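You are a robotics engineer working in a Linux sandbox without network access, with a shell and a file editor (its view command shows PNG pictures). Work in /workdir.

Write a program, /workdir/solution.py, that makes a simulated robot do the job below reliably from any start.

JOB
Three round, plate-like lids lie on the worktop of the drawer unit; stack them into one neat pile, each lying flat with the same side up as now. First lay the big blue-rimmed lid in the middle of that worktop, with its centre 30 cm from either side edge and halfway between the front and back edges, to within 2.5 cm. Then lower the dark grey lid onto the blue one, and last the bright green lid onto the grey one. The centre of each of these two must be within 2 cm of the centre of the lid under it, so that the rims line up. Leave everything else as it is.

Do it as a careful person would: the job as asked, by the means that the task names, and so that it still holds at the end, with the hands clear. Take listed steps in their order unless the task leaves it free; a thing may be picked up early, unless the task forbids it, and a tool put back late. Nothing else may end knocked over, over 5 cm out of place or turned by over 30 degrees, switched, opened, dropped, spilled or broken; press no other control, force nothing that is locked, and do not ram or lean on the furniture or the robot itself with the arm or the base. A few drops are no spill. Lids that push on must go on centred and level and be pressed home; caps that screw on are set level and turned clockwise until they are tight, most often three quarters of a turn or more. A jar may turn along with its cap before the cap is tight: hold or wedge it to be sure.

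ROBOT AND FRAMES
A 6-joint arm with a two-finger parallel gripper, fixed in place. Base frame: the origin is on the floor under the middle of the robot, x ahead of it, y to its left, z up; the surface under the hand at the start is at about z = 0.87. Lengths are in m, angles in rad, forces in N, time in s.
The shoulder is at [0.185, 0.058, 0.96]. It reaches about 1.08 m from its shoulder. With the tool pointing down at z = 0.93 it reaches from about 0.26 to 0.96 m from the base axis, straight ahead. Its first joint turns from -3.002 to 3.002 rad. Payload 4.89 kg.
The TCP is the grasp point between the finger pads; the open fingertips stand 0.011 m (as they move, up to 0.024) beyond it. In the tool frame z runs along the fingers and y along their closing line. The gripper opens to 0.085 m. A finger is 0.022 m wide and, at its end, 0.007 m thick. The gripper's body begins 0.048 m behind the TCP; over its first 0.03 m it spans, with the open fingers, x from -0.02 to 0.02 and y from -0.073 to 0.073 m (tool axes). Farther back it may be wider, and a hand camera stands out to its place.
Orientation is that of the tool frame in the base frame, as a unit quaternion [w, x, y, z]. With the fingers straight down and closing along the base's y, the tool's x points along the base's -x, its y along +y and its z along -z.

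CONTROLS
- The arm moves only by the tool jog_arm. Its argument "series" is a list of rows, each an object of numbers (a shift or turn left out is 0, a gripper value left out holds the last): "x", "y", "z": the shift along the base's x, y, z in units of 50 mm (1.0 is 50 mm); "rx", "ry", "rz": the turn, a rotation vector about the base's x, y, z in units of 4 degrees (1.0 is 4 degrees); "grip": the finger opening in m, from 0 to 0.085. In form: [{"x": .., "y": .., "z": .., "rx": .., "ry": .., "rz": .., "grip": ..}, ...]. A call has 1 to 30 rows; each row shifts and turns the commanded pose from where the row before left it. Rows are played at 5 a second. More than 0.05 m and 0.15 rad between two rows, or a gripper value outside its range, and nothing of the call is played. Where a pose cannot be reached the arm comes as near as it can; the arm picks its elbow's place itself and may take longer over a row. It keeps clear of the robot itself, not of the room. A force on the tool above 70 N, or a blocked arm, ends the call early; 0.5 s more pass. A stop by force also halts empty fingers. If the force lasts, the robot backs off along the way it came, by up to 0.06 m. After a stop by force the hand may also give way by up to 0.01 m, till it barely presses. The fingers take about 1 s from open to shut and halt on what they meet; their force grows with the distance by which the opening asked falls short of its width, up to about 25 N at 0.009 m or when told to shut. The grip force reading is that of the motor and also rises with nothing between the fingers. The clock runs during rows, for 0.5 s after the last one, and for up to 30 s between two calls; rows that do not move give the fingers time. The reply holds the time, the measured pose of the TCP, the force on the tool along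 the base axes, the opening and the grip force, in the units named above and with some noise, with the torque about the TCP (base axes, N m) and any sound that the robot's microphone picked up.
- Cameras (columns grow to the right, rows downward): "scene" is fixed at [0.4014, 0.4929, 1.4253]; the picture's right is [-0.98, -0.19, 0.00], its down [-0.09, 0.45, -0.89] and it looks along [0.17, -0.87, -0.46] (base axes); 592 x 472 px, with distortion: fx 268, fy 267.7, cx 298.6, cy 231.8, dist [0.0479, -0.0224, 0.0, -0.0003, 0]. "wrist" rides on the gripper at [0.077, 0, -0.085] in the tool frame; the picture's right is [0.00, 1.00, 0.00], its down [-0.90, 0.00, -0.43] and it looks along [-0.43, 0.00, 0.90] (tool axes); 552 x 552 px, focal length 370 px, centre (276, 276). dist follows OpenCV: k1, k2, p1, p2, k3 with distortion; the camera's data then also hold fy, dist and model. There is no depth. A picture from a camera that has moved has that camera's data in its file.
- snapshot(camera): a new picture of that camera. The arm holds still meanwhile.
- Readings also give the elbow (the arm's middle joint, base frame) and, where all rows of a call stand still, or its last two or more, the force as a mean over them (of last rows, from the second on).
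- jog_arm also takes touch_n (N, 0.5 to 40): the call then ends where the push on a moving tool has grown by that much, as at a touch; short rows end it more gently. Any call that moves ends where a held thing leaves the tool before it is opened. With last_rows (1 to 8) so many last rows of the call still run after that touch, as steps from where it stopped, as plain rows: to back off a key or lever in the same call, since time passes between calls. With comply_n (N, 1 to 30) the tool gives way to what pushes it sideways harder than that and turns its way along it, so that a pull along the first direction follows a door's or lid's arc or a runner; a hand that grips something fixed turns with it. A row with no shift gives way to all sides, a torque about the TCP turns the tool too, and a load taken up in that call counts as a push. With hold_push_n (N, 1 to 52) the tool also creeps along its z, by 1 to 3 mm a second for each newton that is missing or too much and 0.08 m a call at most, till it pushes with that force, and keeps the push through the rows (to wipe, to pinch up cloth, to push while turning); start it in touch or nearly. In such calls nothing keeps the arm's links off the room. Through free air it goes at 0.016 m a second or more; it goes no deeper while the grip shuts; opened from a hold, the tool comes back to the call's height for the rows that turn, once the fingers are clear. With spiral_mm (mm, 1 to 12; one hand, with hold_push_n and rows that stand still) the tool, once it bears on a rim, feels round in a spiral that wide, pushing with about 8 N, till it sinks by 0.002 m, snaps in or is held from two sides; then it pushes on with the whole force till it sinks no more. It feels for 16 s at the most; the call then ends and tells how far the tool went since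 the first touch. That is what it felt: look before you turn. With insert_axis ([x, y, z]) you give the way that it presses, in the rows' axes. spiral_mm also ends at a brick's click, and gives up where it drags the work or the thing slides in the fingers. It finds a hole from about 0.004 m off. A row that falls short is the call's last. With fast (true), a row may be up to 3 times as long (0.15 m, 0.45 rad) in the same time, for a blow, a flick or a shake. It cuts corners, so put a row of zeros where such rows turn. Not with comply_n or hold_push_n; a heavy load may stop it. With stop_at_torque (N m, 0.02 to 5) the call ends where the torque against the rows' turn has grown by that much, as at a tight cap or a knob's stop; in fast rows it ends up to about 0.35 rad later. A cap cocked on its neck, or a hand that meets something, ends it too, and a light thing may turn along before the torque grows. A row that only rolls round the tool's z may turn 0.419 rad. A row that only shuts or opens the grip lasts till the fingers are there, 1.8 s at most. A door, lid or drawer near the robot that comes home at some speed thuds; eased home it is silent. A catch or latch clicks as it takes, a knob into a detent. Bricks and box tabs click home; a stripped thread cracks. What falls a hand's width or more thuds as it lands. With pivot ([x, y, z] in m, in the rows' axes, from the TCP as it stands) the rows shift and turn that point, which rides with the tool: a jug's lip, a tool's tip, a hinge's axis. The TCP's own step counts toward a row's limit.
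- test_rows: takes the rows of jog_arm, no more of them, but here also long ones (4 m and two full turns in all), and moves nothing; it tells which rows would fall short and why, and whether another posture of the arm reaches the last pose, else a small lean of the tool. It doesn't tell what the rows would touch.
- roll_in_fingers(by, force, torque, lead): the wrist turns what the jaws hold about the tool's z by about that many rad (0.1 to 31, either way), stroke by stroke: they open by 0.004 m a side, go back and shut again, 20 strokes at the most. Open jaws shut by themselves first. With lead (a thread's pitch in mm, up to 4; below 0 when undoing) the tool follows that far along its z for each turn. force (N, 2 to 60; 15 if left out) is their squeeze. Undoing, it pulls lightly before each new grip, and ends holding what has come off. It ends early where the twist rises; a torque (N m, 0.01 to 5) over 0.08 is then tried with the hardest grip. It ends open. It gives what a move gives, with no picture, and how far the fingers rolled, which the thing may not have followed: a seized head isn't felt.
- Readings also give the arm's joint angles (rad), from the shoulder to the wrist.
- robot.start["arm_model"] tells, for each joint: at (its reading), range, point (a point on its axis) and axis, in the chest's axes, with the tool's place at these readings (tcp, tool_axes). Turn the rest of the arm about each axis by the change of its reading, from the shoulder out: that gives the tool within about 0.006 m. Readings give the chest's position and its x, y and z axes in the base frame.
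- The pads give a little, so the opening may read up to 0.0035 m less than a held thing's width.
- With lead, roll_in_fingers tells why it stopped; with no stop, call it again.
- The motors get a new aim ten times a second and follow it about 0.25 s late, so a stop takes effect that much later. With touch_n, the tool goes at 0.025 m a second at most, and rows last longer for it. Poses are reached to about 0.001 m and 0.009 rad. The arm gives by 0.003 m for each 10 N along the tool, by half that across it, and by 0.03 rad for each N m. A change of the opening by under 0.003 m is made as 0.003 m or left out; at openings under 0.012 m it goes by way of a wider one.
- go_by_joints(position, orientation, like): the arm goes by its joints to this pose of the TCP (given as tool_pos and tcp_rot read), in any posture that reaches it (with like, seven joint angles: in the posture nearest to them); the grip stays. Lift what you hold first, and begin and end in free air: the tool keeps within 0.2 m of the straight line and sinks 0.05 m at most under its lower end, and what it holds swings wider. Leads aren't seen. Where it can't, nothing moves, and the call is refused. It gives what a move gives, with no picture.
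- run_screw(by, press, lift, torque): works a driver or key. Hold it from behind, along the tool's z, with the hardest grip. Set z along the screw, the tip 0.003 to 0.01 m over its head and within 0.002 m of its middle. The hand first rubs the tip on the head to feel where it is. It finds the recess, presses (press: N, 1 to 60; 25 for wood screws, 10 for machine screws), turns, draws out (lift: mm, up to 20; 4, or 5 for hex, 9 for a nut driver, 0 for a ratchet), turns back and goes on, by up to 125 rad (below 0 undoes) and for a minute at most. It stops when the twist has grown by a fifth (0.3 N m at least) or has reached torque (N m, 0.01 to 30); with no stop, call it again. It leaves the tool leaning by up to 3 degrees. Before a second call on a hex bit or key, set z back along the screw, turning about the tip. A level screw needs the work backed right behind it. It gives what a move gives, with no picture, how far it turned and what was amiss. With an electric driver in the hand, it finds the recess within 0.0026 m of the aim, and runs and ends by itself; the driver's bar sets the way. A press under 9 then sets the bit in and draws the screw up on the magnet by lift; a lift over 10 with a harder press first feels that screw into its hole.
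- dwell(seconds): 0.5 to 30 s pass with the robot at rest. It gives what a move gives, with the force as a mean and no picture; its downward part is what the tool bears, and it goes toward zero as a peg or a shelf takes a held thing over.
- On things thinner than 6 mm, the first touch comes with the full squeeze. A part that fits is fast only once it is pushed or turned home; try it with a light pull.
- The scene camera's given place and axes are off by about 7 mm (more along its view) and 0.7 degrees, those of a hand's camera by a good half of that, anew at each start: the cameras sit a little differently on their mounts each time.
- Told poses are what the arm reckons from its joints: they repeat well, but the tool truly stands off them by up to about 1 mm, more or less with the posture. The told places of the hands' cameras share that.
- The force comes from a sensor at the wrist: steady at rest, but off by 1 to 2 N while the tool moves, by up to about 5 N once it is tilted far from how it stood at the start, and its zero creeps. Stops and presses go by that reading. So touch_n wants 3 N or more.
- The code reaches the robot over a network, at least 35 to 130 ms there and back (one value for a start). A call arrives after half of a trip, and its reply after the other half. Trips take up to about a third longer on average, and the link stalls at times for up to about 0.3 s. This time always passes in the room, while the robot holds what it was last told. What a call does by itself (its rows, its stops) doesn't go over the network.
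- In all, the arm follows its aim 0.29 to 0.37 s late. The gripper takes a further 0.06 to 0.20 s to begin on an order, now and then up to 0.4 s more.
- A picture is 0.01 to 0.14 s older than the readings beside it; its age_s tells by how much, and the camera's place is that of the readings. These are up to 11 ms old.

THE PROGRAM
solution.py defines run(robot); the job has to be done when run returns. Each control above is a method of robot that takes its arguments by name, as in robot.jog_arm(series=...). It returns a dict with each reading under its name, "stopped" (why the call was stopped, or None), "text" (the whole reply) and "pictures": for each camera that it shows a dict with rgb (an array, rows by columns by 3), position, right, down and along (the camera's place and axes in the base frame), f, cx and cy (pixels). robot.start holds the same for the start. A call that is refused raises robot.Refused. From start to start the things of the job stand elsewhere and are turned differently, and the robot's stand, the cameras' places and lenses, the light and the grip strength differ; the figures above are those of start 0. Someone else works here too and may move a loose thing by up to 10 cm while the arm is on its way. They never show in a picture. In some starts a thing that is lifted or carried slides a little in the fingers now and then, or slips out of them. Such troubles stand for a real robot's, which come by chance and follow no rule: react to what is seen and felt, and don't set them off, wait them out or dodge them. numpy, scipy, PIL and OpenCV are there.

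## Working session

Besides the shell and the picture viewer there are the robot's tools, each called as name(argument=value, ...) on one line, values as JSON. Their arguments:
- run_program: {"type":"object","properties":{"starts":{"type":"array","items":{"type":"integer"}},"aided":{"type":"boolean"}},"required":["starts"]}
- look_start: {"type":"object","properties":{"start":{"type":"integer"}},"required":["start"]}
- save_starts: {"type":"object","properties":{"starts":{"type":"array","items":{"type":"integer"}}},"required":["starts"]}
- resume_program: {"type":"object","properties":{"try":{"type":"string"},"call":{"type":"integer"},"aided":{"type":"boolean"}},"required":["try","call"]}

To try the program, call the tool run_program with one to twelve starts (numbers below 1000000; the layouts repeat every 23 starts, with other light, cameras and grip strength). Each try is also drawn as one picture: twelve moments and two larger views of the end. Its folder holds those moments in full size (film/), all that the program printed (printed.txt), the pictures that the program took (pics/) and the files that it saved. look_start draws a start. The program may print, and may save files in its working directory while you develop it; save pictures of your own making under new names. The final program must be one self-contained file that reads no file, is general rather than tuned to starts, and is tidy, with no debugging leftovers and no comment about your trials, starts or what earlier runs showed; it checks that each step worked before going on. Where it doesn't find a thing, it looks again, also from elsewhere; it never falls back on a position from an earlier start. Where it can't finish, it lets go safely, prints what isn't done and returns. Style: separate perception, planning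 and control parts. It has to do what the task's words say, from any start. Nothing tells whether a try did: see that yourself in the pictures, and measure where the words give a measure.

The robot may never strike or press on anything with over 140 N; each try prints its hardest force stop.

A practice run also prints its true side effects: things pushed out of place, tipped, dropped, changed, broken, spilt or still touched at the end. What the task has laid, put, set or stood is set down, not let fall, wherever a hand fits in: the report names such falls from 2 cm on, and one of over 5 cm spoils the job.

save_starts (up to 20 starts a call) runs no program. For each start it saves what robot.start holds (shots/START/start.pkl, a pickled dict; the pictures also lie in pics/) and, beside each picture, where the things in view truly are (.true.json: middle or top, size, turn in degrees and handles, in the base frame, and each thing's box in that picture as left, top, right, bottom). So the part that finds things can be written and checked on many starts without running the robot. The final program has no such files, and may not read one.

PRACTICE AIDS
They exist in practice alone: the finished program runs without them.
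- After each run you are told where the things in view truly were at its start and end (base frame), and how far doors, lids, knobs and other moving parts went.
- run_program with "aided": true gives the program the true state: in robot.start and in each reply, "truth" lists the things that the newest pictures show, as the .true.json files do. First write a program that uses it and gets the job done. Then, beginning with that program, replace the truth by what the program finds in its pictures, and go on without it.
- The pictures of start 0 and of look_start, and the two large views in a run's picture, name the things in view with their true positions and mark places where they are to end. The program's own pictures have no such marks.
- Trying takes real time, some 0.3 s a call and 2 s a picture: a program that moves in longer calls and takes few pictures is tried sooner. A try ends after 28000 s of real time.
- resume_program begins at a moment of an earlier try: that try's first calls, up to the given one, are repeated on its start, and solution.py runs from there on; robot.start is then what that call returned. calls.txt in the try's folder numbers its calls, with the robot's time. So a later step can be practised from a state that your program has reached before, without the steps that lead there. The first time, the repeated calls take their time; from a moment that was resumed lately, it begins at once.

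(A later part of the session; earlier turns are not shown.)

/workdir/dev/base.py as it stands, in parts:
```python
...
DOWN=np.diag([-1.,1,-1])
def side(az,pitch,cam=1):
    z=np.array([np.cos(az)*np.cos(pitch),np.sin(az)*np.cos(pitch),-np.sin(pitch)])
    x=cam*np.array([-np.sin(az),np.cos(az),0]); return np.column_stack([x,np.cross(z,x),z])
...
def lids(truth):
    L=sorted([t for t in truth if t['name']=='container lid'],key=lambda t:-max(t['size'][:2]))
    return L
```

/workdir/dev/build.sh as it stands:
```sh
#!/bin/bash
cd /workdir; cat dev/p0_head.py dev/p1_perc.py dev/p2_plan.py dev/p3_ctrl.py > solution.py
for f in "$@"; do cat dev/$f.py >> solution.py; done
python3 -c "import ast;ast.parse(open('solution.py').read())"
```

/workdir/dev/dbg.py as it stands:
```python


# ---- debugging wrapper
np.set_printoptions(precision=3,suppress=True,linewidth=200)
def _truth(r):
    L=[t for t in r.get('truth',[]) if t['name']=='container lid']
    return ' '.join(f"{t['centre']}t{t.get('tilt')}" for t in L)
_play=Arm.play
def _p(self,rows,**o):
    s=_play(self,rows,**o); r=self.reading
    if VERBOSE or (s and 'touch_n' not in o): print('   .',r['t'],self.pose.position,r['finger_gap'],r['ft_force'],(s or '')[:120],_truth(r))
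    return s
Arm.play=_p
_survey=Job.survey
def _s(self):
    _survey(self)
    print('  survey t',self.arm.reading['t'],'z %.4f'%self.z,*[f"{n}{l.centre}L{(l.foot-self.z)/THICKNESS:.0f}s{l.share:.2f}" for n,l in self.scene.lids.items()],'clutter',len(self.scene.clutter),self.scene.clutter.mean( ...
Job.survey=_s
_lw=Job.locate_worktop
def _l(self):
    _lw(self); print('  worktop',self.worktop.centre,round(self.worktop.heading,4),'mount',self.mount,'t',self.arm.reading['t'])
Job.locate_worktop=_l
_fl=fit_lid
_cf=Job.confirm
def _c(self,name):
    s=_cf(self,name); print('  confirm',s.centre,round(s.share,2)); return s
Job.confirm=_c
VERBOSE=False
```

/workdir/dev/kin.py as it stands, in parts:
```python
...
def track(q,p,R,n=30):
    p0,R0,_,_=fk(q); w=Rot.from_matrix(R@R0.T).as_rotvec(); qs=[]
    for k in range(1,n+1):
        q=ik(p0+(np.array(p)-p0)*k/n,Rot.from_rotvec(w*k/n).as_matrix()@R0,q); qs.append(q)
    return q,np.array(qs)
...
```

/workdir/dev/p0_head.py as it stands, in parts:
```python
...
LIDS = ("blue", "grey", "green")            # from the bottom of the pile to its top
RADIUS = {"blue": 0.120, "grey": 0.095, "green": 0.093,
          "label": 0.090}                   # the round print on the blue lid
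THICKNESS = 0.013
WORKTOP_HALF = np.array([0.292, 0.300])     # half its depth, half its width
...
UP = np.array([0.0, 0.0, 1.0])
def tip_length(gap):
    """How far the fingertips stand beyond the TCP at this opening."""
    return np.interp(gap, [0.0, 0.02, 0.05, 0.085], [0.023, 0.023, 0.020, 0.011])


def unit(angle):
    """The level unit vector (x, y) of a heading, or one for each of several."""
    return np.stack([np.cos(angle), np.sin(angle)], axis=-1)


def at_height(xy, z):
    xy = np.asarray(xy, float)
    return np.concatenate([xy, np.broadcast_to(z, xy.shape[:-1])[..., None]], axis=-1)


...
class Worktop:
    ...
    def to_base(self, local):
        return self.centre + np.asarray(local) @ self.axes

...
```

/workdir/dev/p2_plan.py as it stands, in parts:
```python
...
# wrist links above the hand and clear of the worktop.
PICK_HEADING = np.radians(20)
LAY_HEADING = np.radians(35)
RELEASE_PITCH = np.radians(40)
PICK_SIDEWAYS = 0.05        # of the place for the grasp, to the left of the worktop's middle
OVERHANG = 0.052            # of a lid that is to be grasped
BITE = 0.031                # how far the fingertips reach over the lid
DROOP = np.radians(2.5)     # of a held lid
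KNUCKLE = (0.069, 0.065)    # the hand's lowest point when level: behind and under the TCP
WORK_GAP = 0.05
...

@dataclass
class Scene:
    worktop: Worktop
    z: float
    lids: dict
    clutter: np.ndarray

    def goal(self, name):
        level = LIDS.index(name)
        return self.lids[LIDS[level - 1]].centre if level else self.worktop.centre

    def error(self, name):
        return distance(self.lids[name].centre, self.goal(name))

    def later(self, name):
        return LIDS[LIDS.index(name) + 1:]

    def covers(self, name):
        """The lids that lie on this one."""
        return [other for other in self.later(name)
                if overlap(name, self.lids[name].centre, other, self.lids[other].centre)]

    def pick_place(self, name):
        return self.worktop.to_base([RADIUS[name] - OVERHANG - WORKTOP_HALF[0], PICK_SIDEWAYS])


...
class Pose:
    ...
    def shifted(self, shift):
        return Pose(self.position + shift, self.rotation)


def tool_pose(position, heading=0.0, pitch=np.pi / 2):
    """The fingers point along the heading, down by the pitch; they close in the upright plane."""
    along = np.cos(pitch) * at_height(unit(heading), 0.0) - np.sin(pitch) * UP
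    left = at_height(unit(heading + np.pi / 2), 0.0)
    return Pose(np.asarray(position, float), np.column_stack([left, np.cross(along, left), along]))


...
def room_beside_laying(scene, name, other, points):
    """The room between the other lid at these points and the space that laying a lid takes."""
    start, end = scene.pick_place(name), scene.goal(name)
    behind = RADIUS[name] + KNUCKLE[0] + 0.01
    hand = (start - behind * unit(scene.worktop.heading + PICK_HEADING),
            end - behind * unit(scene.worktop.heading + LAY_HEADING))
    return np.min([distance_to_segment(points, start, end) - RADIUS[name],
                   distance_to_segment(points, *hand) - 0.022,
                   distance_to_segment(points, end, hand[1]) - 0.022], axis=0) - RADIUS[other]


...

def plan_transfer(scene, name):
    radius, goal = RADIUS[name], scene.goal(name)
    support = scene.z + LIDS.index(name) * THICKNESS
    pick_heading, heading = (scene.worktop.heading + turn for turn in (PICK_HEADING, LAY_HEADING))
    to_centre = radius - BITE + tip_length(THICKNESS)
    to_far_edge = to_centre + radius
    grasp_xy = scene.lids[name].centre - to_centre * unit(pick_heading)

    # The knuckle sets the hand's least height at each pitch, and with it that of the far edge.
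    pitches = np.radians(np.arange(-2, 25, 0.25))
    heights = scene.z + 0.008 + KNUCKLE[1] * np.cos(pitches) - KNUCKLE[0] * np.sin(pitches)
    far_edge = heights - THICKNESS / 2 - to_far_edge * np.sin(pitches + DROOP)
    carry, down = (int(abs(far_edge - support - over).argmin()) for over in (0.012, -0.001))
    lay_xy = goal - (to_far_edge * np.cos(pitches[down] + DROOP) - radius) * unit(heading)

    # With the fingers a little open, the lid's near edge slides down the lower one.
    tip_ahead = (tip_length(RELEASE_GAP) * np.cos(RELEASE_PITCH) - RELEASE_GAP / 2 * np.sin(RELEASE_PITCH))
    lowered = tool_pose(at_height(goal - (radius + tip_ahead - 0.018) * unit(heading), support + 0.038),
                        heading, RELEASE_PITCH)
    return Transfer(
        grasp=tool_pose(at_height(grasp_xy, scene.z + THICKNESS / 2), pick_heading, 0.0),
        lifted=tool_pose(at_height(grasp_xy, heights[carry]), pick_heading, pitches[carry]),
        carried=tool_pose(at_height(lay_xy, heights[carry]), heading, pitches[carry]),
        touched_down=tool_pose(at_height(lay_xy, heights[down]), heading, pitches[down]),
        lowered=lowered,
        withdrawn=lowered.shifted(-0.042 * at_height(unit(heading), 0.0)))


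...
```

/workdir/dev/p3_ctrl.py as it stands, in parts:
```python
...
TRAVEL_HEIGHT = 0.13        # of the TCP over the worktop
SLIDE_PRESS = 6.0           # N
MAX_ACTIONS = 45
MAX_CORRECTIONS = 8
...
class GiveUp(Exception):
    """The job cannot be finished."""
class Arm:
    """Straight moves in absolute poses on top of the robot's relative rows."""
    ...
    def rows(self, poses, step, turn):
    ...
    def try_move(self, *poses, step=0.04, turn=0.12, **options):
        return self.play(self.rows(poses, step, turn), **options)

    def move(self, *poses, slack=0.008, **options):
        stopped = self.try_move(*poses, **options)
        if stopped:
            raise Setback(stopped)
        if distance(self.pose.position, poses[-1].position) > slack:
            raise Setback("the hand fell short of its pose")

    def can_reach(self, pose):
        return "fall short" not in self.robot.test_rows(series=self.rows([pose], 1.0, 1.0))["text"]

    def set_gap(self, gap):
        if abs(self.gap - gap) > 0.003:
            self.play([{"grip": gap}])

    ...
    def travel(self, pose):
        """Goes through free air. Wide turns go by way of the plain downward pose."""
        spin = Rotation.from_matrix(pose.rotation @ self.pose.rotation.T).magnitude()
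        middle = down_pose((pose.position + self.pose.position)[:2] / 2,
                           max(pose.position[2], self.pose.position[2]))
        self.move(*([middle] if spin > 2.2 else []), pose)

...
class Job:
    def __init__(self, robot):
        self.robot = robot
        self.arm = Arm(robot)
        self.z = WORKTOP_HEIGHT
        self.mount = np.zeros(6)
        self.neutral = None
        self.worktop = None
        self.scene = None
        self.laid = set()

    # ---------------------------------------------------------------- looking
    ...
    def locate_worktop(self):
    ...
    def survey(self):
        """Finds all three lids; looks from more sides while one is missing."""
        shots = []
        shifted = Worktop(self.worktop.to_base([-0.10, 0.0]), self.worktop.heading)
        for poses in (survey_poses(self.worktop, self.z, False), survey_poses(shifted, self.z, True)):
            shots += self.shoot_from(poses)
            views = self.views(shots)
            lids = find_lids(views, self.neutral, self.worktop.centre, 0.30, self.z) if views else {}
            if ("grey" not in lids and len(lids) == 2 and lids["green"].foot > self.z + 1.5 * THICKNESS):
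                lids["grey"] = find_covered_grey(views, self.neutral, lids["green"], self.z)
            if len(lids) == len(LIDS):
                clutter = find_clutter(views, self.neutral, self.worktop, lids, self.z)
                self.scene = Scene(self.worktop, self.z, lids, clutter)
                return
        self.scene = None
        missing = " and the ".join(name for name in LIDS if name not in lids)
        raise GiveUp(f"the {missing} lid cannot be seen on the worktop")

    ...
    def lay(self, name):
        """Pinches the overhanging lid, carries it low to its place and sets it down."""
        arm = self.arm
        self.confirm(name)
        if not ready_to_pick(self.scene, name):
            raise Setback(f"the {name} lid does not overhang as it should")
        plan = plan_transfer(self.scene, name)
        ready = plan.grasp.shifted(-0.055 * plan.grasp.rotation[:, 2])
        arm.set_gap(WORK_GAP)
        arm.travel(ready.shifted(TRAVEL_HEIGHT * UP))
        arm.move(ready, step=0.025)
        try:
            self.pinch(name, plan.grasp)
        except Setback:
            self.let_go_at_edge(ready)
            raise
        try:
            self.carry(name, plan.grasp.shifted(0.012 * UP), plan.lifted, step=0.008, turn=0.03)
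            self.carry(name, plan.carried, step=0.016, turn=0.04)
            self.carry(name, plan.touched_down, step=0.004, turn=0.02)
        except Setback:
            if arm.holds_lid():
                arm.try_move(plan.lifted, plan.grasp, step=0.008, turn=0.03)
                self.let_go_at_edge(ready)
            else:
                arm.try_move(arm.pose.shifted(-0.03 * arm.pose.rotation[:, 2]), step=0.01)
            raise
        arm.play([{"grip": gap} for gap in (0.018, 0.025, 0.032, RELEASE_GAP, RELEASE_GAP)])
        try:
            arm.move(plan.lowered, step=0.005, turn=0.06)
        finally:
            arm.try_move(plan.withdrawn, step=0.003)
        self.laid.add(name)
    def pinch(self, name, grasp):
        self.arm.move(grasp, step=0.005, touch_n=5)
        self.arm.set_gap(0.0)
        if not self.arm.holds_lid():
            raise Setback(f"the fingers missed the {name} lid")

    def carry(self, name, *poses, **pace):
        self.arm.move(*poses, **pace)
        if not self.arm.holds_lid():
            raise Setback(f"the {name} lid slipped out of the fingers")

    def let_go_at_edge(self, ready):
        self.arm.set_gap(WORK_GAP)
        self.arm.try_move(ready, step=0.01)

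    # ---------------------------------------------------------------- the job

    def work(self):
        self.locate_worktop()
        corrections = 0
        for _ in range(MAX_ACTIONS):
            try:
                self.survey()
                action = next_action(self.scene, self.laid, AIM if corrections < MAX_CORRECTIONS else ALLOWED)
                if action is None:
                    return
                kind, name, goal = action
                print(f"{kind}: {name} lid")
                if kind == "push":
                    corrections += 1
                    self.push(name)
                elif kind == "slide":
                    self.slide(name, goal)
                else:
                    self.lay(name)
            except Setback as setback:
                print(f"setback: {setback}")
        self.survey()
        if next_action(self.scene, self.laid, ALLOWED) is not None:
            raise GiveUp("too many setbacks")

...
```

```bash
cd /workdir; cut -c1-330 runs/011_start5/printed.txt | head -40; ls runs/011_start5/film
```

```text
t: 101.0
tool_pos: [0.3758, -0.379, 1.0207]
tcp_rot: [0.001, 0.003, 1.0, -0.003]
ft_force: [0.6, 0.1, 0.1]
mean force: [0.57, -0.24, -0.01]
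moment: [0.0, 0.06, -0.01]
finger_gap: 0.0504
grasp_force: 0.0
joint angles: [-1.15, 0.003, 0.0, 1.887, 1.895, 1.573, -1.145]
elbow: [0.0671, 0.002, 1.3851]
joints allow a turn about the tool's z of: [4.189, -1.92]
chest position: [-0.0, 0.0001, 0.9601]
chest axes: [[1.0, 0.0, 0.0], [0.0, 1.0, 0.0], [0.0, 0.0, 1.0]]
would fall short: row 15, 16 (row 15: the arm would meet the robot's body; short by 0.006 m and 0.07 rad; another posture of the arm reaches the last pose)
a 104.8 [0.2365, -0.4316, 1.0078] [0.379, 0.377, 0.652, 0.538] [-1.902, 0.405, 0.0, 1.737, 0.766, 0.773, -1.518] None
t: 104.8
tool_pos: [0.2365, -0.4316, 1.0078]
tcp_rot: [0.379, 0.377, 0.652, 0.538]
ft_force: [6.8, 2.8, -1.2]
moment: [0.09, -0.09, 0.07]
finger_gap: 0.0504
grasp_force: 0.0
joint angles: [-1.902, 0.405, 0.0, 1.737, 0.766, 0.773, -1.518]
elbow: [0.0122, -0.161, 1.3509]
out of reach, approached as far as the arm can: row 15 (row 15: the arm would meet the robot's body; short by 0.006 m and 0.07 rad)
joints allow a turn about the tool's z of: [4.538, -1.396]
chest position: [-0.0, 0.0001, 0.9601]
chest axes: [[1.0, -0.0001, 0.0], [0.0001, 1.0, 0.0], [0.0, 0.0, 1.0]]
would fall short: row 1, 2 (row 1: the arm would meet the robot's body; short by 0.009 m and 0.087 rad; another posture of the arm reaches the last pose)
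b 105.7 [0.2362, -0.4316, 1.0078] [0.378, 0.377, 0.652, 0.538] [-1.902, 0.405, 0.0, 1.737, 0.766, 0.773, -1.52] None
0 [0.22, -0.436, 1.0065] would fall short: row 1 (row 1: the arm would meet the robot's body; short by 0.017 m and 0.471 rad; another posture of the arm reaches the last pose)
0 [0.22, -0.436, 0.93] would fall short: row 1 (row 1: the arm would meet the robot's body; short by 0.08 m and 0.471 rad; another posture of the arm reaches the last pose)
0 [0.22, -0.436, 0.8765] would fall short: row 1 (row 1: the arm would meet the robot's body; short by 0.132 m and 0.471 rad; another posture of the arm reaches the last pose)
0 [0.17, -0.39, 0.8765] would fall short: row 1 (row 1: the arm would meet the robot's body; short by 0.153 m and 0.471 rad; another posture of the arm reaches the last pose)
0 [0.17, -0.5, 0.8765] would fall short: row 1 (row 1: the arm would meet the robot's body; short by 0.162 m and 0.471 rad; another posture of the arm reaches the last pose)
0 [0.22, -0.5, 0.8765] would fall short: row 1 (row 1: the arm would meet the robot's body; short by 0.149 m and 0.471 rad; another posture of the arm reaches the last pose)
10 [0.22, -0.436, 1.0065] would fall short: row 1 (row 1: the arm would meet the robot's body; short by 0.017 m and 0.314 rad; another posture of the arm reaches the last pose)
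10 [0.22, -0.436, 0.93] would fall short: row 1 (row 1: the arm would meet the robot's body; short by 0.08 m and 0.314 rad; another posture of the arm reaches the last pose)
10 [0.22, -0.436, 0.8765] would fall short: row 1 (row 1: the arm would meet the robot's body; short by 0.132 m and 0.314 rad; another posture of the arm reaches the last pose)
10 [0.17, -0.39, 0.8765] would fall short: row 1 (row 1: the arm would meet the robot's body; short by 0.153 m and 0.297 rad; another posture of the arm reaches the last pose)
00_0s.png
01_6s.png
02_19s.png
03_44s.png
04_50s.png
05_61s.png
06_70s.png
07_82s.png
08_88s.png
09_95s.png
10_106s.png
11_107s.png
```

View /workdir/runs/011_start5/film.png

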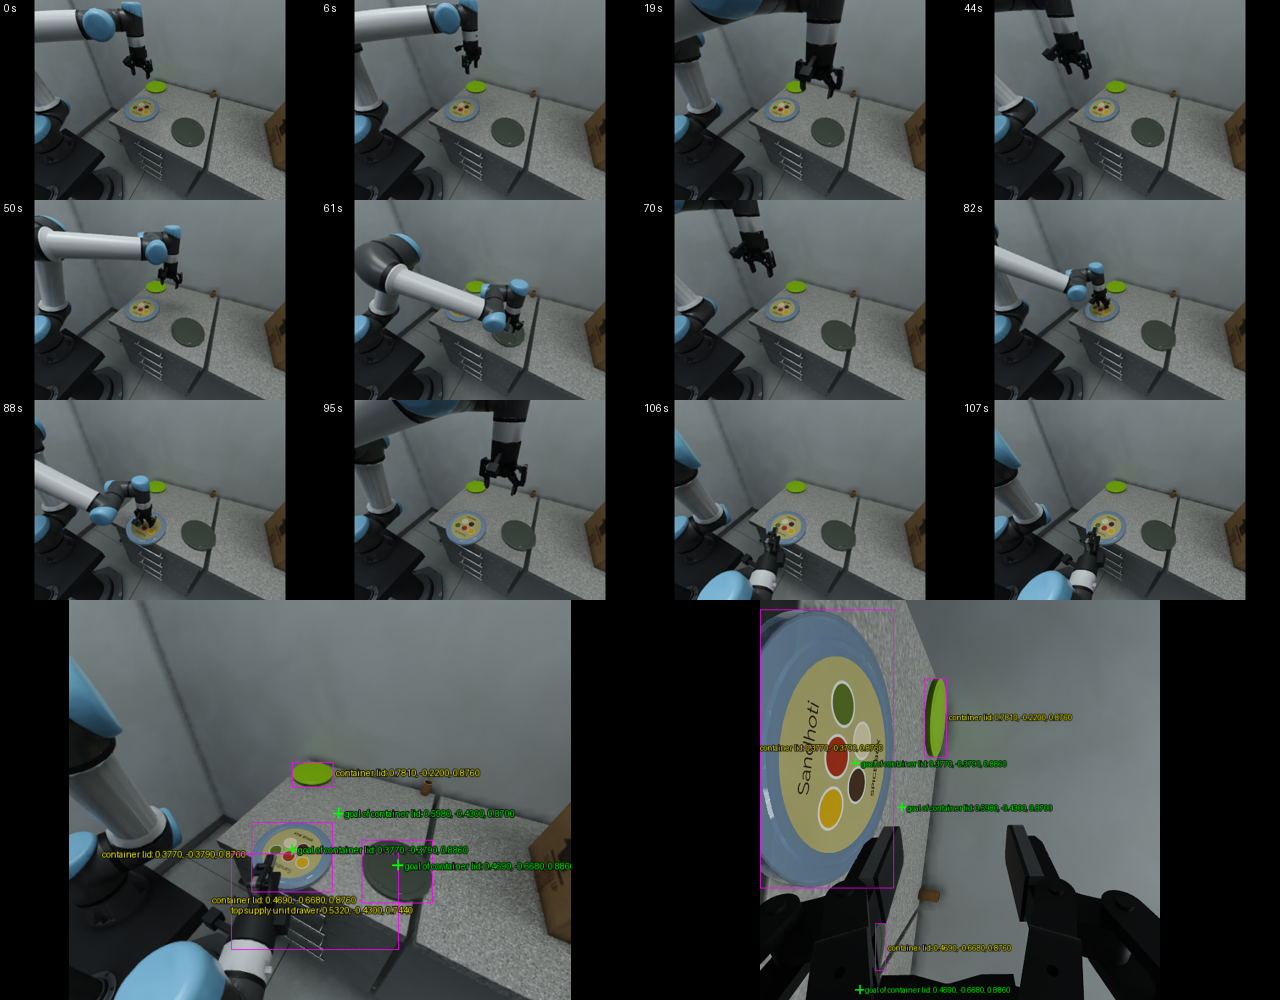

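```bash
cd /workdir; cat > dev/e6.py <<'EOF'


def run(robot):
    import pickle
    arm=Arm(robot)
    out=[]
    for h in (15,20,25,30,35,45):
     for pit in (0,):
      for x in (0.16,0.22):
       for y in (-0.34,-0.39,-0.44,-0.49,-0.54):
        for z in (0.8765,0.93,1.0):
          p=[x,y,z]
          t=robot.test_rows(series=arm.rows([tool_pose(p,np.radians(h),np.radians(pit))],1,0.5))['text']
          out.append((h,pit,x,y,z,t))
    pickle.dump(out,open('reach.pkl','wb'))
EOF
dev/build.sh e6
```

```text
(no output)
```

resume_program(try="010_start5", call=65)

```text
start 5: the program ran to its end; ended at 111 s after 180 calls; force stops 0; side effects: none; picture: runs/012_start5/film.png
truly, at the start (base frame, m): container lid middle [0.491, -0.27, 0.876], turned 90.0 degrees; supply unit worktop top [0.598, -0.43, 0.87], turned -90.0 degrees; container lid middle [0.461, -0.61, 0.876], turned 90.0 degrees; container lid middle [0.781, -0.22, 0.876], turned 90.0 degrees; top supply unit drawer middle [0.532, -0.43, 0.744], slid to 0.0 (shut 0.0, open 0.445)
truly, at the end (base frame, m): container lid middle [0.377, -0.379, 0.876], turned 90.0 degrees; supply unit worktop top [0.598, -0.43, 0.87], turned -90.0 degrees; container lid middle [0.469, -0.668, 0.876], turned 90.0 degrees; container lid middle [0.781, -0.22, 0.876], turned 90.0 degrees; top supply unit drawer middle [0.532, -0.43, 0.744], slid to 0.0 (shut 0.0, open 0.445); second supply unit drawer middle [0.532, -0.43, 0.609], slid to 0.0 (shut 0.0, open 0.445)
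truly, parts that move: top supply unit drawer slides from 0 (shut) to 445 (open) mm: 0 at the start, 0 to 0 on the way, 0 at the end; second supply unit drawer slides from 0 (shut) to 445 (open) mm: 0 at the start, 0 to 0 on the way, 0 at the end
```

```bash
cd /workdir; cat > dev/t_reach.py <<'EOF'
import pickle,sys
sys.path.insert(0,'/workdir/dev')
from kin import *
out=pickle.load(open(sys.argv[1],'rb'))
D=np.radians
q0=track(at,[0.376,-0.379,1.02],DOWN)[0]
rows=[]
for h,pit,x,y,z,t in out:
    q=track(q0,[x,y,z],side(D(h),D(pit)),n=10)[0]
    ok='fall short' not in t
    why='' if ok else t.split(':')[2].split(';')[0][:40]
    rows.append((h,x,y,z,ok,q,why))
for r in sorted(rows,key=lambda r:r[5][4]):
    print(r[0],r[1],r[2],r[3],'OK ' if r[4] else 'no ',np.round(r[5],2),r[6])
EOF
python3 dev/t_reach.py runs/012_start5/reach.pkl | awk 'NR<=130' | cut -c1-110
```

```text
15 0.22 -0.54 0.8765 OK  [-1.92  0.82  1.52  0.77  0.61 -1.57] 
15 0.22 -0.54 0.93 OK  [-1.92  0.74  1.51  0.67  0.61 -1.57] 
15 0.22 -0.54 1.0 OK  [-1.92  0.64  1.46  0.54  0.61 -1.57] 
15 0.22 -0.49 0.8765 OK  [-1.95  0.74  1.69  0.86  0.64 -1.57] 
15 0.22 -0.49 0.93 OK  [-1.95  0.65  1.68  0.76  0.64 -1.57] 
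15 0.22 -0.49 1.0 OK  [-1.95  0.54  1.64  0.61  0.64 -1.57] 
20 0.22 -0.54 0.8765 OK  [-1.89  0.85  1.45  0.73  0.67 -1.57] 
20 0.22 -0.54 0.93 OK  [-1.89  0.77  1.44  0.64  0.67 -1.57] 
20 0.22 -0.54 1.0 OK  [-1.89  0.68  1.39  0.5   0.67 -1.57] 
15 0.22 -0.44 0.8765 OK  [-1.98  0.66  1.86  0.95  0.67 -1.57] 
15 0.22 -0.44 0.93 no  [-1.98  0.56  1.84  0.83  0.67 -1.57]  the arm would meet the robot's body
15 0.22 -0.44 1.0 no  [-1.98  0.44  1.8   0.67  0.67 -1.57]  the arm would meet the robot's body
15 0.16 -0.54 0.8765 OK  [-2.01  0.84  1.48  0.75  0.7  -1.57] 
15 0.16 -0.54 0.93 OK  [-2.01  0.76  1.47  0.66  0.7  -1.57] 
15 0.16 -0.54 1.0 no  [-2.01  0.66  1.43  0.52  0.7  -1.57]  the arm would meet the robot's body
20 0.22 -0.49 0.8765 OK  [-1.92  0.77  1.63  0.83  0.7  -1.57] 
20 0.22 -0.49 0.93 OK  [-1.92  0.68  1.62  0.73  0.7  -1.57] 
20 0.22 -0.49 1.0 OK  [-1.92  0.58  1.57  0.58  0.7  -1.57] 
15 0.22 -0.39 0.8765 no  [-2.03  0.59  2.01  1.03  0.72 -1.57]  the arm would meet the robot's body
15 0.22 -0.39 0.93 no  [-2.03  0.48  1.99  0.9   0.72 -1.57]  the arm would meet the robot's body
15 0.22 -0.39 1.0 no  [-2.03  0.35  1.95  0.72  0.72 -1.57]  the arm would meet the robot's body
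20 0.22 -0.44 0.8765 OK  [-1.96  0.69  1.8   0.92  0.73 -1.57] 
20 0.22 -0.44 0.93 OK  [-1.96  0.59  1.78  0.8   0.73 -1.57] 
20 0.22 -0.44 1.0 no  [-1.96  0.48  1.74  0.65  0.73 -1.57]  the arm would meet the robot's body
15 0.16 -0.49 0.8765 OK  [-2.05  0.76  1.66  0.84  0.74 -1.57] 
15 0.16 -0.49 0.93 no  [-2.05  0.67  1.64  0.74  0.74 -1.57]  the arm would meet the robot's body
15 0.16 -0.49 1.0 no  [-2.05  0.56  1.6   0.59  0.74 -1.57]  the arm would meet the robot's body
25 0.22 -0.54 0.8765 OK  [-1.87  0.89  1.38  0.7   0.74 -1.57] 
25 0.22 -0.54 0.93 OK  [-1.87  0.81  1.36  0.6   0.74 -1.57] 
25 0.22 -0.54 1.0 OK  [-1.87  0.72  1.32  0.47  0.74 -1.57] 
25 0.22 -0.49 0.8765 OK  [-1.9   0.8   1.56  0.79  0.76 -1.57] 
25 0.22 -0.49 0.93 OK  [-1.9   0.72  1.55  0.69  0.76 -1.57] 
25 0.22 -0.49 1.0 OK  [-1.9   0.62  1.51  0.55  0.76 -1.57] 
20 0.16 -0.54 0.8765 OK  [-1.99  0.87  1.41  0.72  0.76 -1.57] 
20 0.16 -0.54 0.93 OK  [-1.99  0.79  1.4   0.62  0.76 -1.57] 
20 0.16 -0.54 1.0 OK  [-1.99  0.7   1.36  0.49  0.76 -1.57] 
20 0.22 -0.39 0.8765 no  [-2.    0.62  1.95  1.    0.78 -1.57]  the arm would meet the robot's body
20 0.22 -0.39 0.93 no  [-2.    0.51  1.94  0.88  0.78 -1.57]  the arm would meet the robot's body
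20 0.22 -0.39 1.0 no  [-2.    0.39  1.89  0.7   0.78 -1.57]  the arm would meet the robot's body
15 0.22 -0.34 1.0 no  [-2.09  0.25  2.09  0.77  0.78 -1.57]  the arm would meet the robot's body
15 0.22 -0.34 0.93 no  [-2.09  0.4   2.14  0.97  0.78 -1.57]  the arm would meet the robot's body
15 0.22 -0.34 0.8765 no  [-2.09  0.52  2.16  1.11  0.78 -1.57]  the arm would meet the robot's body
15 0.16 -0.44 0.8765 no  [-2.09  0.68  1.82  0.93  0.78 -1.57]  the arm would meet the robot's body
15 0.16 -0.44 0.93 no  [-2.09  0.58  1.8   0.81  0.78 -1.57]  the arm would meet the robot's body
15 0.16 -0.44 1.0 no  [-2.09  0.47  1.76  0.66  0.78 -1.57]  the arm would meet the robot's body
25 0.22 -0.44 0.8765 OK  [-1.93  0.72  1.74  0.88  0.79 -1.57] 
25 0.22 -0.44 0.93 OK  [-1.93  0.63  1.72  0.78  0.79 -1.57] 
25 0.22 -0.44 1.0 OK  [-1.93  0.52  1.68  0.62  0.79 -1.57] 
20 0.16 -0.49 0.8765 OK  [-2.02  0.79  1.59  0.81  0.8  -1.57] 
20 0.16 -0.49 0.93 OK  [-2.02  0.7   1.58  0.71  0.8  -1.57] 
20 0.16 -0.49 1.0 no  [-2.02  0.6   1.54  0.57  0.8  -1.57]  the arm would meet the robot's body
30 0.22 -0.54 0.8765 OK  [-1.85  0.92  1.31  0.66  0.8  -1.57] 
30 0.22 -0.54 0.93 OK  [-1.85  0.85  1.29  0.57  0.8  -1.57] 
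30 0.22 -0.54 1.0 OK  [-1.85  0.76  1.25  0.44  0.8  -1.57] 
30 0.22 -0.49 0.8765 OK  [-1.87  0.83  1.5   0.76  0.82 -1.57] 
30 0.22 -0.49 0.93 OK  [-1.87  0.75  1.49  0.66  0.82 -1.57] 
30 0.22 -0.49 1.0 OK  [-1.87  0.66  1.44  0.53  0.82 -1.57] 
20 0.22 -0.34 1.0 no  [-2.05  0.29  2.04  0.75  0.83 -1.57]  the arm would meet the robot's body
20 0.22 -0.34 0.93 no  [-2.05  0.43  2.09  0.94  0.83 -1.57]  the arm would meet the robot's body
20 0.22 -0.34 0.8765 no  [-2.05  0.55  2.1   1.08  0.83 -1.57]  the arm would meet the robot's body
25 0.16 -0.54 0.8765 OK  [-1.96  0.9   1.34  0.68  0.83 -1.57] 
25 0.16 -0.54 0.93 OK  [-1.96  0.83  1.33  0.59  0.83 -1.57] 
25 0.16 -0.54 1.0 OK  [-1.96  0.74  1.28  0.46  0.83 -1.57] 
25 0.22 -0.39 0.8765 OK  [-1.96  0.64  1.9   0.97  0.83 -1.57] 
25 0.22 -0.39 0.93 no  [-1.96  0.54  1.88  0.85  0.83 -1.57]  the arm would meet the robot's body
25 0.22 -0.39 1.0 no  [-1.96  0.42  1.83  0.68  0.83 -1.57]  the arm would meet the robot's body
15 0.16 -0.39 0.8765 no  [-2.15  0.61  1.97  1.01  0.84 -1.57]  the arm would meet the robot's body
15 0.16 -0.39 0.93 no  [-2.15  0.5   1.95  0.88  0.84 -1.57]  the arm would meet the robot's body
15 0.16 -0.39 1.0 no  [-2.15  0.37  1.91  0.71  0.84 -1.57]  the arm would meet the robot's body
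20 0.16 -0.44 0.8765 no  [-2.06  0.71  1.76  0.9   0.84 -1.57]  the arm would meet the robot's body
20 0.16 -0.44 0.93 no  [-2.06  0.61  1.75  0.79  0.84 -1.57]  the arm would meet the robot's body
20 0.16 -0.44 1.0 no  [-2.06  0.5   1.7   0.63  0.84 -1.57]  the arm would meet the robot's body
30 0.22 -0.44 0.8765 OK  [-1.9   0.75  1.68  0.85  0.85 -1.57] 
30 0.22 -0.44 0.93 OK  [-1.9   0.66  1.66  0.75  0.85 -1.57] 
30 0.22 -0.44 1.0 OK  [-1.9   0.55  1.62  0.6   0.85 -1.57] 
25 0.16 -0.49 0.8765 OK  [-1.99  0.82  1.53  0.78  0.86 -1.57] 
25 0.16 -0.49 0.93 OK  [-1.99  0.73  1.52  0.68  0.86 -1.57] 
25 0.16 -0.49 1.0 no  [-1.99  0.64  1.47  0.54  0.86 -1.57]  the arm would meet the robot's body
35 0.22 -0.54 0.8765 OK  [-1.83  0.96  1.23  0.62  0.87 -1.57] 
35 0.22 -0.54 0.93 OK  [-1.83  0.88  1.22  0.53  0.87 -1.57] 
35 0.22 -0.54 1.0 OK  [-1.83  0.8   1.17  0.41  0.87 -1.57] 
25 0.22 -0.34 1.0 no  [-2.01  0.32  1.98  0.74  0.87 -1.57]  the arm would meet the robot's body
25 0.22 -0.34 0.93 no  [-2.01  0.46  2.03  0.92  0.87 -1.57]  the arm would meet the robot's body
25 0.22 -0.34 0.8765 no  [-2.01  0.57  2.05  1.05  0.87 -1.57]  the arm would meet the robot's body
30 0.22 -0.39 0.8765 OK  [-1.93  0.67  1.84  0.94  0.88 -1.57] 
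30 0.22 -0.39 0.93 OK  [-1.93  0.57  1.83  0.82  0.88 -1.57] 
30 0.22 -0.39 1.0 no  [-1.93  0.46  1.78  0.66  0.88 -1.57]  the arm would meet the robot's body
35 0.22 -0.49 0.8765 OK  [-1.85  0.86  1.44  0.73  0.89 -1.57] 
35 0.22 -0.49 0.93 OK  [-1.85  0.78  1.42  0.63  0.89 -1.57] 
35 0.22 -0.49 1.0 OK  [-1.85  0.69  1.38  0.5   0.89 -1.57] 
30 0.16 -0.54 0.8765 OK  [-1.94  0.94  1.28  0.64  0.89 -1.57] 
30 0.16 -0.54 0.93 OK  [-1.94  0.86  1.26  0.55  0.89 -1.57] 
30 0.16 -0.54 1.0 OK  [-1.94  0.78  1.21  0.43  0.89 -1.57] 
20 0.16 -0.39 0.8765 no  [-2.11  0.64  1.91  0.98  0.89 -1.57]  the arm would meet the robot's body
20 0.16 -0.39 0.93 no  [-2.11  0.53  1.9   0.86  0.89 -1.57]  the arm would meet the robot's body
20 0.16 -0.39 1.0 no  [-2.11  0.41  1.85  0.69  0.89 -1.57]  the arm would meet the robot's body
25 0.16 -0.44 0.8765 OK  [-2.03  0.74  1.7   0.87  0.9  -1.57] 
25 0.16 -0.44 0.93 no  [-2.03  0.64  1.69  0.76  0.9  -1.57]  the arm would meet the robot's body
25 0.16 -0.44 1.0 no  [-2.03  0.54  1.64  0.61  0.9  -1.57]  the arm would meet the robot's body
15 0.16 -0.34 1.0 no  [-2.21  0.28  2.05  0.75  0.9  -1.57]  the arm would meet the robot's body
15 0.16 -0.34 0.93 no  [-2.21  0.42  2.1   0.95  0.9  -1.57]  the arm would meet the robot's body
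15 0.16 -0.34 0.8765 no  [-2.21  0.54  2.11  1.09  0.9  -1.57]  the arm would meet the robot's body
35 0.22 -0.44 0.8765 OK  [-1.87  0.78  1.62  0.82  0.91 -1.57] 
35 0.22 -0.44 0.93 OK  [-1.87  0.69  1.6   0.72  0.91 -1.57] 
35 0.22 -0.44 1.0 OK  [-1.87  0.59  1.56  0.58  0.91 -1.57] 
30 0.16 -0.49 0.8765 OK  [-1.97  0.84  1.47  0.74  0.92 -1.57] 
30 0.16 -0.49 0.93 OK  [-1.97  0.76  1.46  0.65  0.92 -1.57] 
30 0.16 -0.49 1.0 OK  [-1.97  0.67  1.41  0.51  0.92 -1.57] 
30 0.22 -0.34 0.8765 OK  [-1.97  0.6   1.99  1.02  0.92 -1.57] 
30 0.22 -0.34 0.93 no  [-1.97  0.49  1.98  0.89  0.92 -1.57]  the arm would meet the robot's body
30 0.22 -0.34 1.0 no  [-1.97  0.36  1.93  0.72  0.92 -1.57]  the arm would meet the robot's body
35 0.22 -0.39 0.8765 OK  [-1.9   0.7   1.79  0.91  0.94 -1.57] 
35 0.22 -0.39 0.93 OK  [-1.9   0.6   1.77  0.8   0.94 -1.57] 
35 0.22 -0.39 1.0 OK  [-1.9   0.49  1.73  0.64  0.94 -1.57] 
25 0.16 -0.39 0.8765 no  [-2.08  0.66  1.86  0.95  0.94 -1.57]  the arm would meet the robot's body
25 0.16 -0.39 0.93 no  [-2.08  0.56  1.85  0.83  0.94 -1.57]  the arm would meet the robot's body
25 0.16 -0.39 1.0 no  [-2.08  0.44  1.8   0.67  0.94 -1.57]  the arm would meet the robot's body
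20 0.16 -0.34 1.0 no  [-2.17  0.31  2.    0.74  0.95 -1.57]  the arm would meet the robot's body
20 0.16 -0.34 0.93 no  [-2.17  0.45  2.05  0.92  0.95 -1.57]  the arm would meet the robot's body
20 0.16 -0.34 0.8765 no  [-2.17  0.57  2.06  1.06  0.95 -1.57]  the arm would meet the robot's body
35 0.16 -0.54 0.8765 OK  [-1.91  0.97  1.21  0.61  0.95 -1.57] 
35 0.16 -0.54 0.93 OK  [-1.91  0.9   1.19  0.52  0.95 -1.57] 
35 0.16 -0.54 1.0 OK  [-1.91  0.82  1.14  0.39  0.95 -1.57] 
30 0.16 -0.44 0.8765 OK  [-2.    0.76  1.65  0.84  0.95 -1.57] 
30 0.16 -0.44 0.93 OK  [-2.    0.67  1.63  0.73  0.95 -1.57] 
30 0.16 -0.44 1.0 no  [-2.    0.57  1.59  0.59  0.95 -1.57]  the arm would meet the robot's body
35 0.22 -0.34 0.8765 OK  [-1.93  0.62  1.94  1.    0.97 -1.57] 
35 0.22 -0.34 0.93 OK  [-1.93  0.51  1.93  0.87  0.97 -1.57] 
35 0.22 -0.34 1.0 no  [-1.93  0.39  1.88  0.7   0.97 -1.57]  the arm would meet the robot's body
35 0.16 -0.49 0.8765 OK  [-1.94  0.87  1.41  0.71  0.98 -1.57] 
```

```bash
cd /workdir; python3 - <<'EOF'
import re
p=open('dev/p2_plan.py').read()
p=p.replace('''PICK_HEADING = np.radians(20)
LAY_HEADING = np.radians(35)
RELEASE_PITCH = np.radians(40)
PICK_SIDEWAYS = 0.05        # of the place for the grasp, to the left of the worktop's middle
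OVERHANG = 0.052            # of a lid that is to be grasped
BITE = 0.031                # how far the fingertips reach over the lid
''','''SIDE_HEADING = np.radians(35)
RELEASE_PITCH = np.radians(40)
PICK_SIDES = (0.05, 0.0, -0.05, -0.10)      # places for the grasp, left of the front edge's middle
BITE = 0.031                # how far the fingertips reach over the lid
EDGE_ROOM = 0.012           # between the lower finger and the worktop's edge
FINGER_WIDTH = 0.022
''')
p=p.replace('''    clutter: np.ndarray

''','''    clutter: np.ndarray
    pick_side: float

''')
p=p.replace('''        return self.worktop.to_base([RADIUS[name] - OVERHANG - WORKTOP_HALF[0], PICK_SIDEWAYS])
''','''        return pick_place(self.worktop, name, self.pick_side)


def pick_place(worktop, name, side):
    """Where a lid overhangs the front edge far enough to be pinched."""
    inside = ((RADIUS[name] - BITE) * np.cos(SIDE_HEADING)
              - FINGER_WIDTH / 2 * np.sin(SIDE_HEADING) - EDGE_ROOM)
    return worktop.to_base([inside - WORKTOP_HALF[0], side])
''')
p=p.replace('''    behind = RADIUS[name] + KNUCKLE[0] + 0.01
    hand = (start - behind * unit(scene.worktop.heading + PICK_HEADING),
            end - behind * unit(scene.worktop.heading + LAY_HEADING))
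''','''    behind = (RADIUS[name] + KNUCKLE[0] + 0.01) * unit(scene.worktop.heading + SIDE_HEADING)
    hand = (start - behind, end - behind)
''')
p=p.replace('''@dataclass
class Transfer:
    """The poses that take a lid from the worktop's edge to its place."""
    grasp: Pose
    lifted: Pose
''','''@dataclass
class Approach:
    """The poses that bring the open fingers around an overhanging lid."""
    above: Pose
    ready: Pose
    grasp: Pose


def tcp_to_centre(name):
    return RADIUS[name] - BITE + tip_length(THICKNESS)


def plan_approach(worktop, z, name, centre):
    heading = worktop.heading + SIDE_HEADING
    grasp = tool_pose(at_height(centre - tcp_to_centre(name) * unit(heading), z + THICKNESS / 2), heading, 0.0)
    ready = grasp.shifted(-0.055 * grasp.rotation[:, 2])
    return Approach(tool_pose(ready.position + 0.12 * UP, heading, np.pi / 4), ready, grasp)


@dataclass
class Transfer:
    """The poses that take a pinched lid from the worktop's edge to its place."""
    lifted: Pose
''')
p=p.replace('''def plan_transfer(scene, name):''','''def plan_transfer(scene, name, grasp):''')
p=p.replace('''    pick_heading, heading = (scene.worktop.heading + turn for turn in (PICK_HEADING, LAY_HEADING))
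    to_centre = radius - BITE + tip_length(THICKNESS)
    to_far_edge = to_centre + radius
    grasp_xy = scene.lids[name].centre - to_centre * unit(pick_heading)
''','''    heading = scene.worktop.heading + SIDE_HEADING
    to_far_edge = tcp_to_centre(name) + radius
''')
p=p.replace('''        grasp=tool_pose(at_height(grasp_xy, scene.z + THICKNESS / 2), pick_heading, 0.0),
        lifted=tool_pose(at_height(grasp_xy, heights[carry]), pick_heading, pitches[carry]),
''','''        lifted=tool_pose(at_height(grasp.position[:2], heights[carry]), heading, pitches[carry]),
''')
open('dev/p2_plan.py','w').write(p)

p=open('dev/p3_ctrl.py').read()
p=p.replace('''    def can_reach(self, pose):
        return "fall short" not in self.robot.test_rows(series=self.rows([pose], 1.0, 1.0))["text"]
''','''    def can_reach(self, *poses):
        return "fall short" not in self.robot.test_rows(series=self.rows(poses, 1.0, 1.0))["text"]
''')
p=p.replace('''        self.worktop = None
        self.scene = None
''','''        self.worktop = None
        self.pick_side = None
        self.scene = None
''')
p=p.replace('Scene(self.worktop, self.z, lids, clutter)','Scene(self.worktop, self.z, lids, clutter, self.pick_side)')
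p=p.replace('''        plan = plan_transfer(self.scene, name)
        ready = plan.grasp.shifted(-0.055 * plan.grasp.rotation[:, 2])
        arm.set_gap(WORK_GAP)
        arm.travel(ready.shifted(TRAVEL_HEIGHT * UP))
        arm.move(ready, step=0.025)
        try:
            self.pinch(name, plan.grasp)
        except Setback:
            self.let_go_at_edge(ready)
            raise
        try:
            self.carry(name, plan.grasp.shifted(0.012 * UP), plan.lifted, step=0.008, turn=0.03)
''','''        approach = plan_approach(self.worktop, self.z, name, self.scene.lids[name].centre)
        plan = plan_transfer(self.scene, name, approach.grasp)
        arm.set_gap(WORK_GAP)
        arm.travel(approach.above)
        try:
            arm.move(approach.ready, step=0.02)
            self.pinch(name, approach.grasp)
        except Setback:
            self.let_go_at_edge(approach)
            raise
        try:
            self.carry(name, approach.grasp.shifted(0.012 * UP), plan.lifted, step=0.008, turn=0.03)
''')
p=p.replace('''                arm.try_move(plan.lifted, plan.grasp, step=0.008, turn=0.03)
                self.let_go_at_edge(ready)
''','''                arm.try_move(plan.lifted, approach.grasp, step=0.008, turn=0.03)
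                self.let_go_at_edge(approach)
''')
p=p.replace('''    def let_go_at_edge(self, ready):
        self.arm.set_gap(WORK_GAP)
        self.arm.try_move(ready, step=0.01)
''','''    def let_go_at_edge(self, approach):
        self.arm.set_gap(WORK_GAP)
        self.arm.try_move(approach.ready, step=0.01)
        self.arm.try_move(approach.above, step=0.02)
''')
p=p.replace('''    def work(self):
        self.locate_worktop()
        corrections = 0
''','''    def choose_pick_side(self):
        """The first place on the front edge that the level hand reaches with room to spare."""
        for side in PICK_SIDES:
            plans = [plan_approach(self.worktop, self.z, name, pick_place(self.worktop, name, side + 0.025))
                     for name in LIDS]
            if all(self.arm.can_reach(plan.above, plan.ready, plan.grasp, plan.grasp.shifted(0.07 * UP))
                   for plan in plans):
                return side
        raise GiveUp("the hand cannot reach the worktop's front edge from the side")

    def work(self):
        self.locate_worktop()
        self.pick_side = self.choose_pick_side()
        corrections = 0
''')
p=p.replace("MAX_ACTIONS = 45","MAX_ACTIONS = 16")
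open('dev/p3_ctrl.py','w').write(p)
d=open('dev/dbg.py').read()
d+='''_cp=Job.choose_pick_side
def _cps(self):
    s=_cp(self); print('  pick side',s); return s
Job.choose_pick_side=_cps
'''
open('dev/dbg.py','w').write(d)
EOF
dev/build.sh dbg verbose
```

```text
(no output)
```

run_program(starts=[5], aided=true)

```text
start 5: the program ran to its end; ended at 332 s after 211 calls; force stops 0; side effects: none; picture: runs/013_start5/film.png
truly, at the start (base frame, m): container lid middle [0.491, -0.27, 0.876], turned 90.0 degrees; supply unit worktop top [0.598, -0.43, 0.87], turned -90.0 degrees; container lid middle [0.461, -0.61, 0.876], turned 90.0 degrees; container lid middle [0.781, -0.22, 0.876], turned 90.0 degrees; top supply unit drawer middle [0.532, -0.43, 0.744], slid to 0.0 (shut 0.0, open 0.445)
truly, at the end (base frame, m): container lid middle [0.598, -0.432, 0.876], turned 90.0 degrees; supply unit worktop top [0.598, -0.43, 0.87], turned -90.0 degrees; container lid middle [0.595, -0.435, 0.889], turned 89.0 degrees; container lid middle [0.592, -0.438, 0.902], turned 90.0 degrees; top supply unit drawer middle [0.532, -0.43, 0.744], slid to 0.0 (shut 0.0, open 0.445)
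truly, parts that move: top supply unit drawer slides from 0 (shut) to 445 (open) mm: 0 at the start, 0 to 0 on the way, 0 at the end; second supply unit drawer slides from 0 (shut) to 445 (open) mm: 0 at the start, 0 to 0 on the way, 0 at the end; third supply unit drawer slides from 0 (shut) to 445 (open) mm: 0 at the start, 0 to 0 on the way, 0 at the end
0 [0.595, -0.435, 0.889]t0 [0.34, -0.38, 0.876]t0
   . 285.1 [ 0.27  -0.429  0.877] 0.0127 [7.3, 2.4, 1.0]  [0.598, -0.432, 0.876]t0 [0.595, -0.435, 0.889]t0 [0.34, -0.38, 0.877]t0
   . 287.6 [ 0.27  -0.428  0.937] 0.0132 [7.0, 2.3, -2.3]  [0.598, -0.432, 0.876]t0 [0.595, -0.435, 0.889]t0 [0.339, -0.38, 0.927]t7
   . 292.6 [ 0.528 -0.483  0.937] 0.0127 [6.5, 2.7, -1.7]  [0.598, -0.432, 0.876]t0 [0.595, -0.435, 0.889]t0 [0.598, -0.435, 0.927]t7
   . 293.9 [ 0.527 -0.482  0.934] 0.0127 [6.5, 2.2, -1.3]  [0.598, -0.432, 0.876]t0 [0.595, -0.435, 0.889]t0 [0.597, -0.434, 0.92]t9
   . 296.8 [ 0.527 -0.482  0.933] 0.0396 [6.7, 2.1, -1.4]  [0.598, -0.432, 0.876]t0 [0.595, -0.435, 0.889]t0 [0.594, -0.436, 0.912]t6
   . 299.5 [ 0.53  -0.479  0.934] 0.0396 [3.8, 1.3, -0.7]  [0.598, -0.432, 0.876]t0 [0.595, -0.435, 0.889]t0 [0.595, -0.435, 0.915]t8
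   . 303.2 [ 0.497 -0.505  0.934] 0.0396 [4.2, 1.4, -0.9]  [0.598, -0.432, 0.876]t0 [0.595, -0.435, 0.889]t0 [0.592, -0.438, 0.902]t0
   . 304.3 [ 0.497 -0.505  1.001] 0.0396 [3.6, 1.1, -1.1]  [0.598, -0.432, 0.876]t0 [0.595, -0.435, 0.889]t0 [0.592, -0.438, 0.902]t0
   . 306.0 [ 0.497 -0.505  1.001] 0.0852 [3.3, 1.0, -1.2]  [0.598, -0.432, 0.876]t0 [0.595, -0.435, 0.889]t0 [0.592, -0.438, 0.902]t0
   . 308.9 [ 0.36  -0.3    1.221] 0.0852 [-0.1, 0.8, -0.1]  [0.598, -0.432, 0.876]t0 [0.595, -0.435, 0.889]t0 [0.592, -0.438, 0.902]t0
   . 311.1 [ 0.359 -0.561  1.22 ] 0.0852 [0.2, 0.7, 0.1]  [0.598, -0.432, 0.876]t0 [0.595, -0.435, 0.889]t0 [0.592, -0.438, 0.902]t0
   . 313.6 [ 0.579 -0.429  1.071] 0.0852 [-0.2, -0.2, 0.2]  [0.598, -0.432, 0.876]t0 [0.595, -0.435, 0.889]t0 [0.592, -0.438, 0.902]t0
   . 316.8 [ 0.259 -0.3    1.22 ] 0.0852 [0.6, 0.5, 0.4]  [0.598, -0.432, 0.876]t0 [0.595, -0.435, 0.889]t0 [0.592, -0.438, 0.902]t0
   . 319.0 [ 0.259 -0.561  1.221] 0.0852 [0.4, 0.3, -0.1]  [0.598, -0.432, 0.876]t0 [0.595, -0.435, 0.889]t0 [0.592, -0.438, 0.902]t0
   . 321.6 [ 0.479 -0.43   1.07 ] 0.0852 [-0.2, 0.5, 0.9]  [0.598, -0.432, 0.876]t0 [0.595, -0.435, 0.889]t0 [0.592, -0.438, 0.902]t0
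   . 325.4 [ 0.479 -0.471  1.16 ] 0.0852 [0.0, 0.6, -0.3]  [0.598, -0.432, 0.876]t0 [0.595, -0.435, 0.889]t0 [0.592, -0.438, 0.902]t0
   . 331.9 [ 0.479 -0.331  1.16 ] 0.0852 [0.3, -0.3, 0.9]  [0.598, -0.432, 0.876]t0 [0.595, -0.435, 0.889]t0 [0.592, -0.438, 0.902]t0
not done: the grey lid cannot be seen on the worktop
the blue lid is not known to be in place
the grey lid is not known to be in place
the green lid is not known to be in place
```

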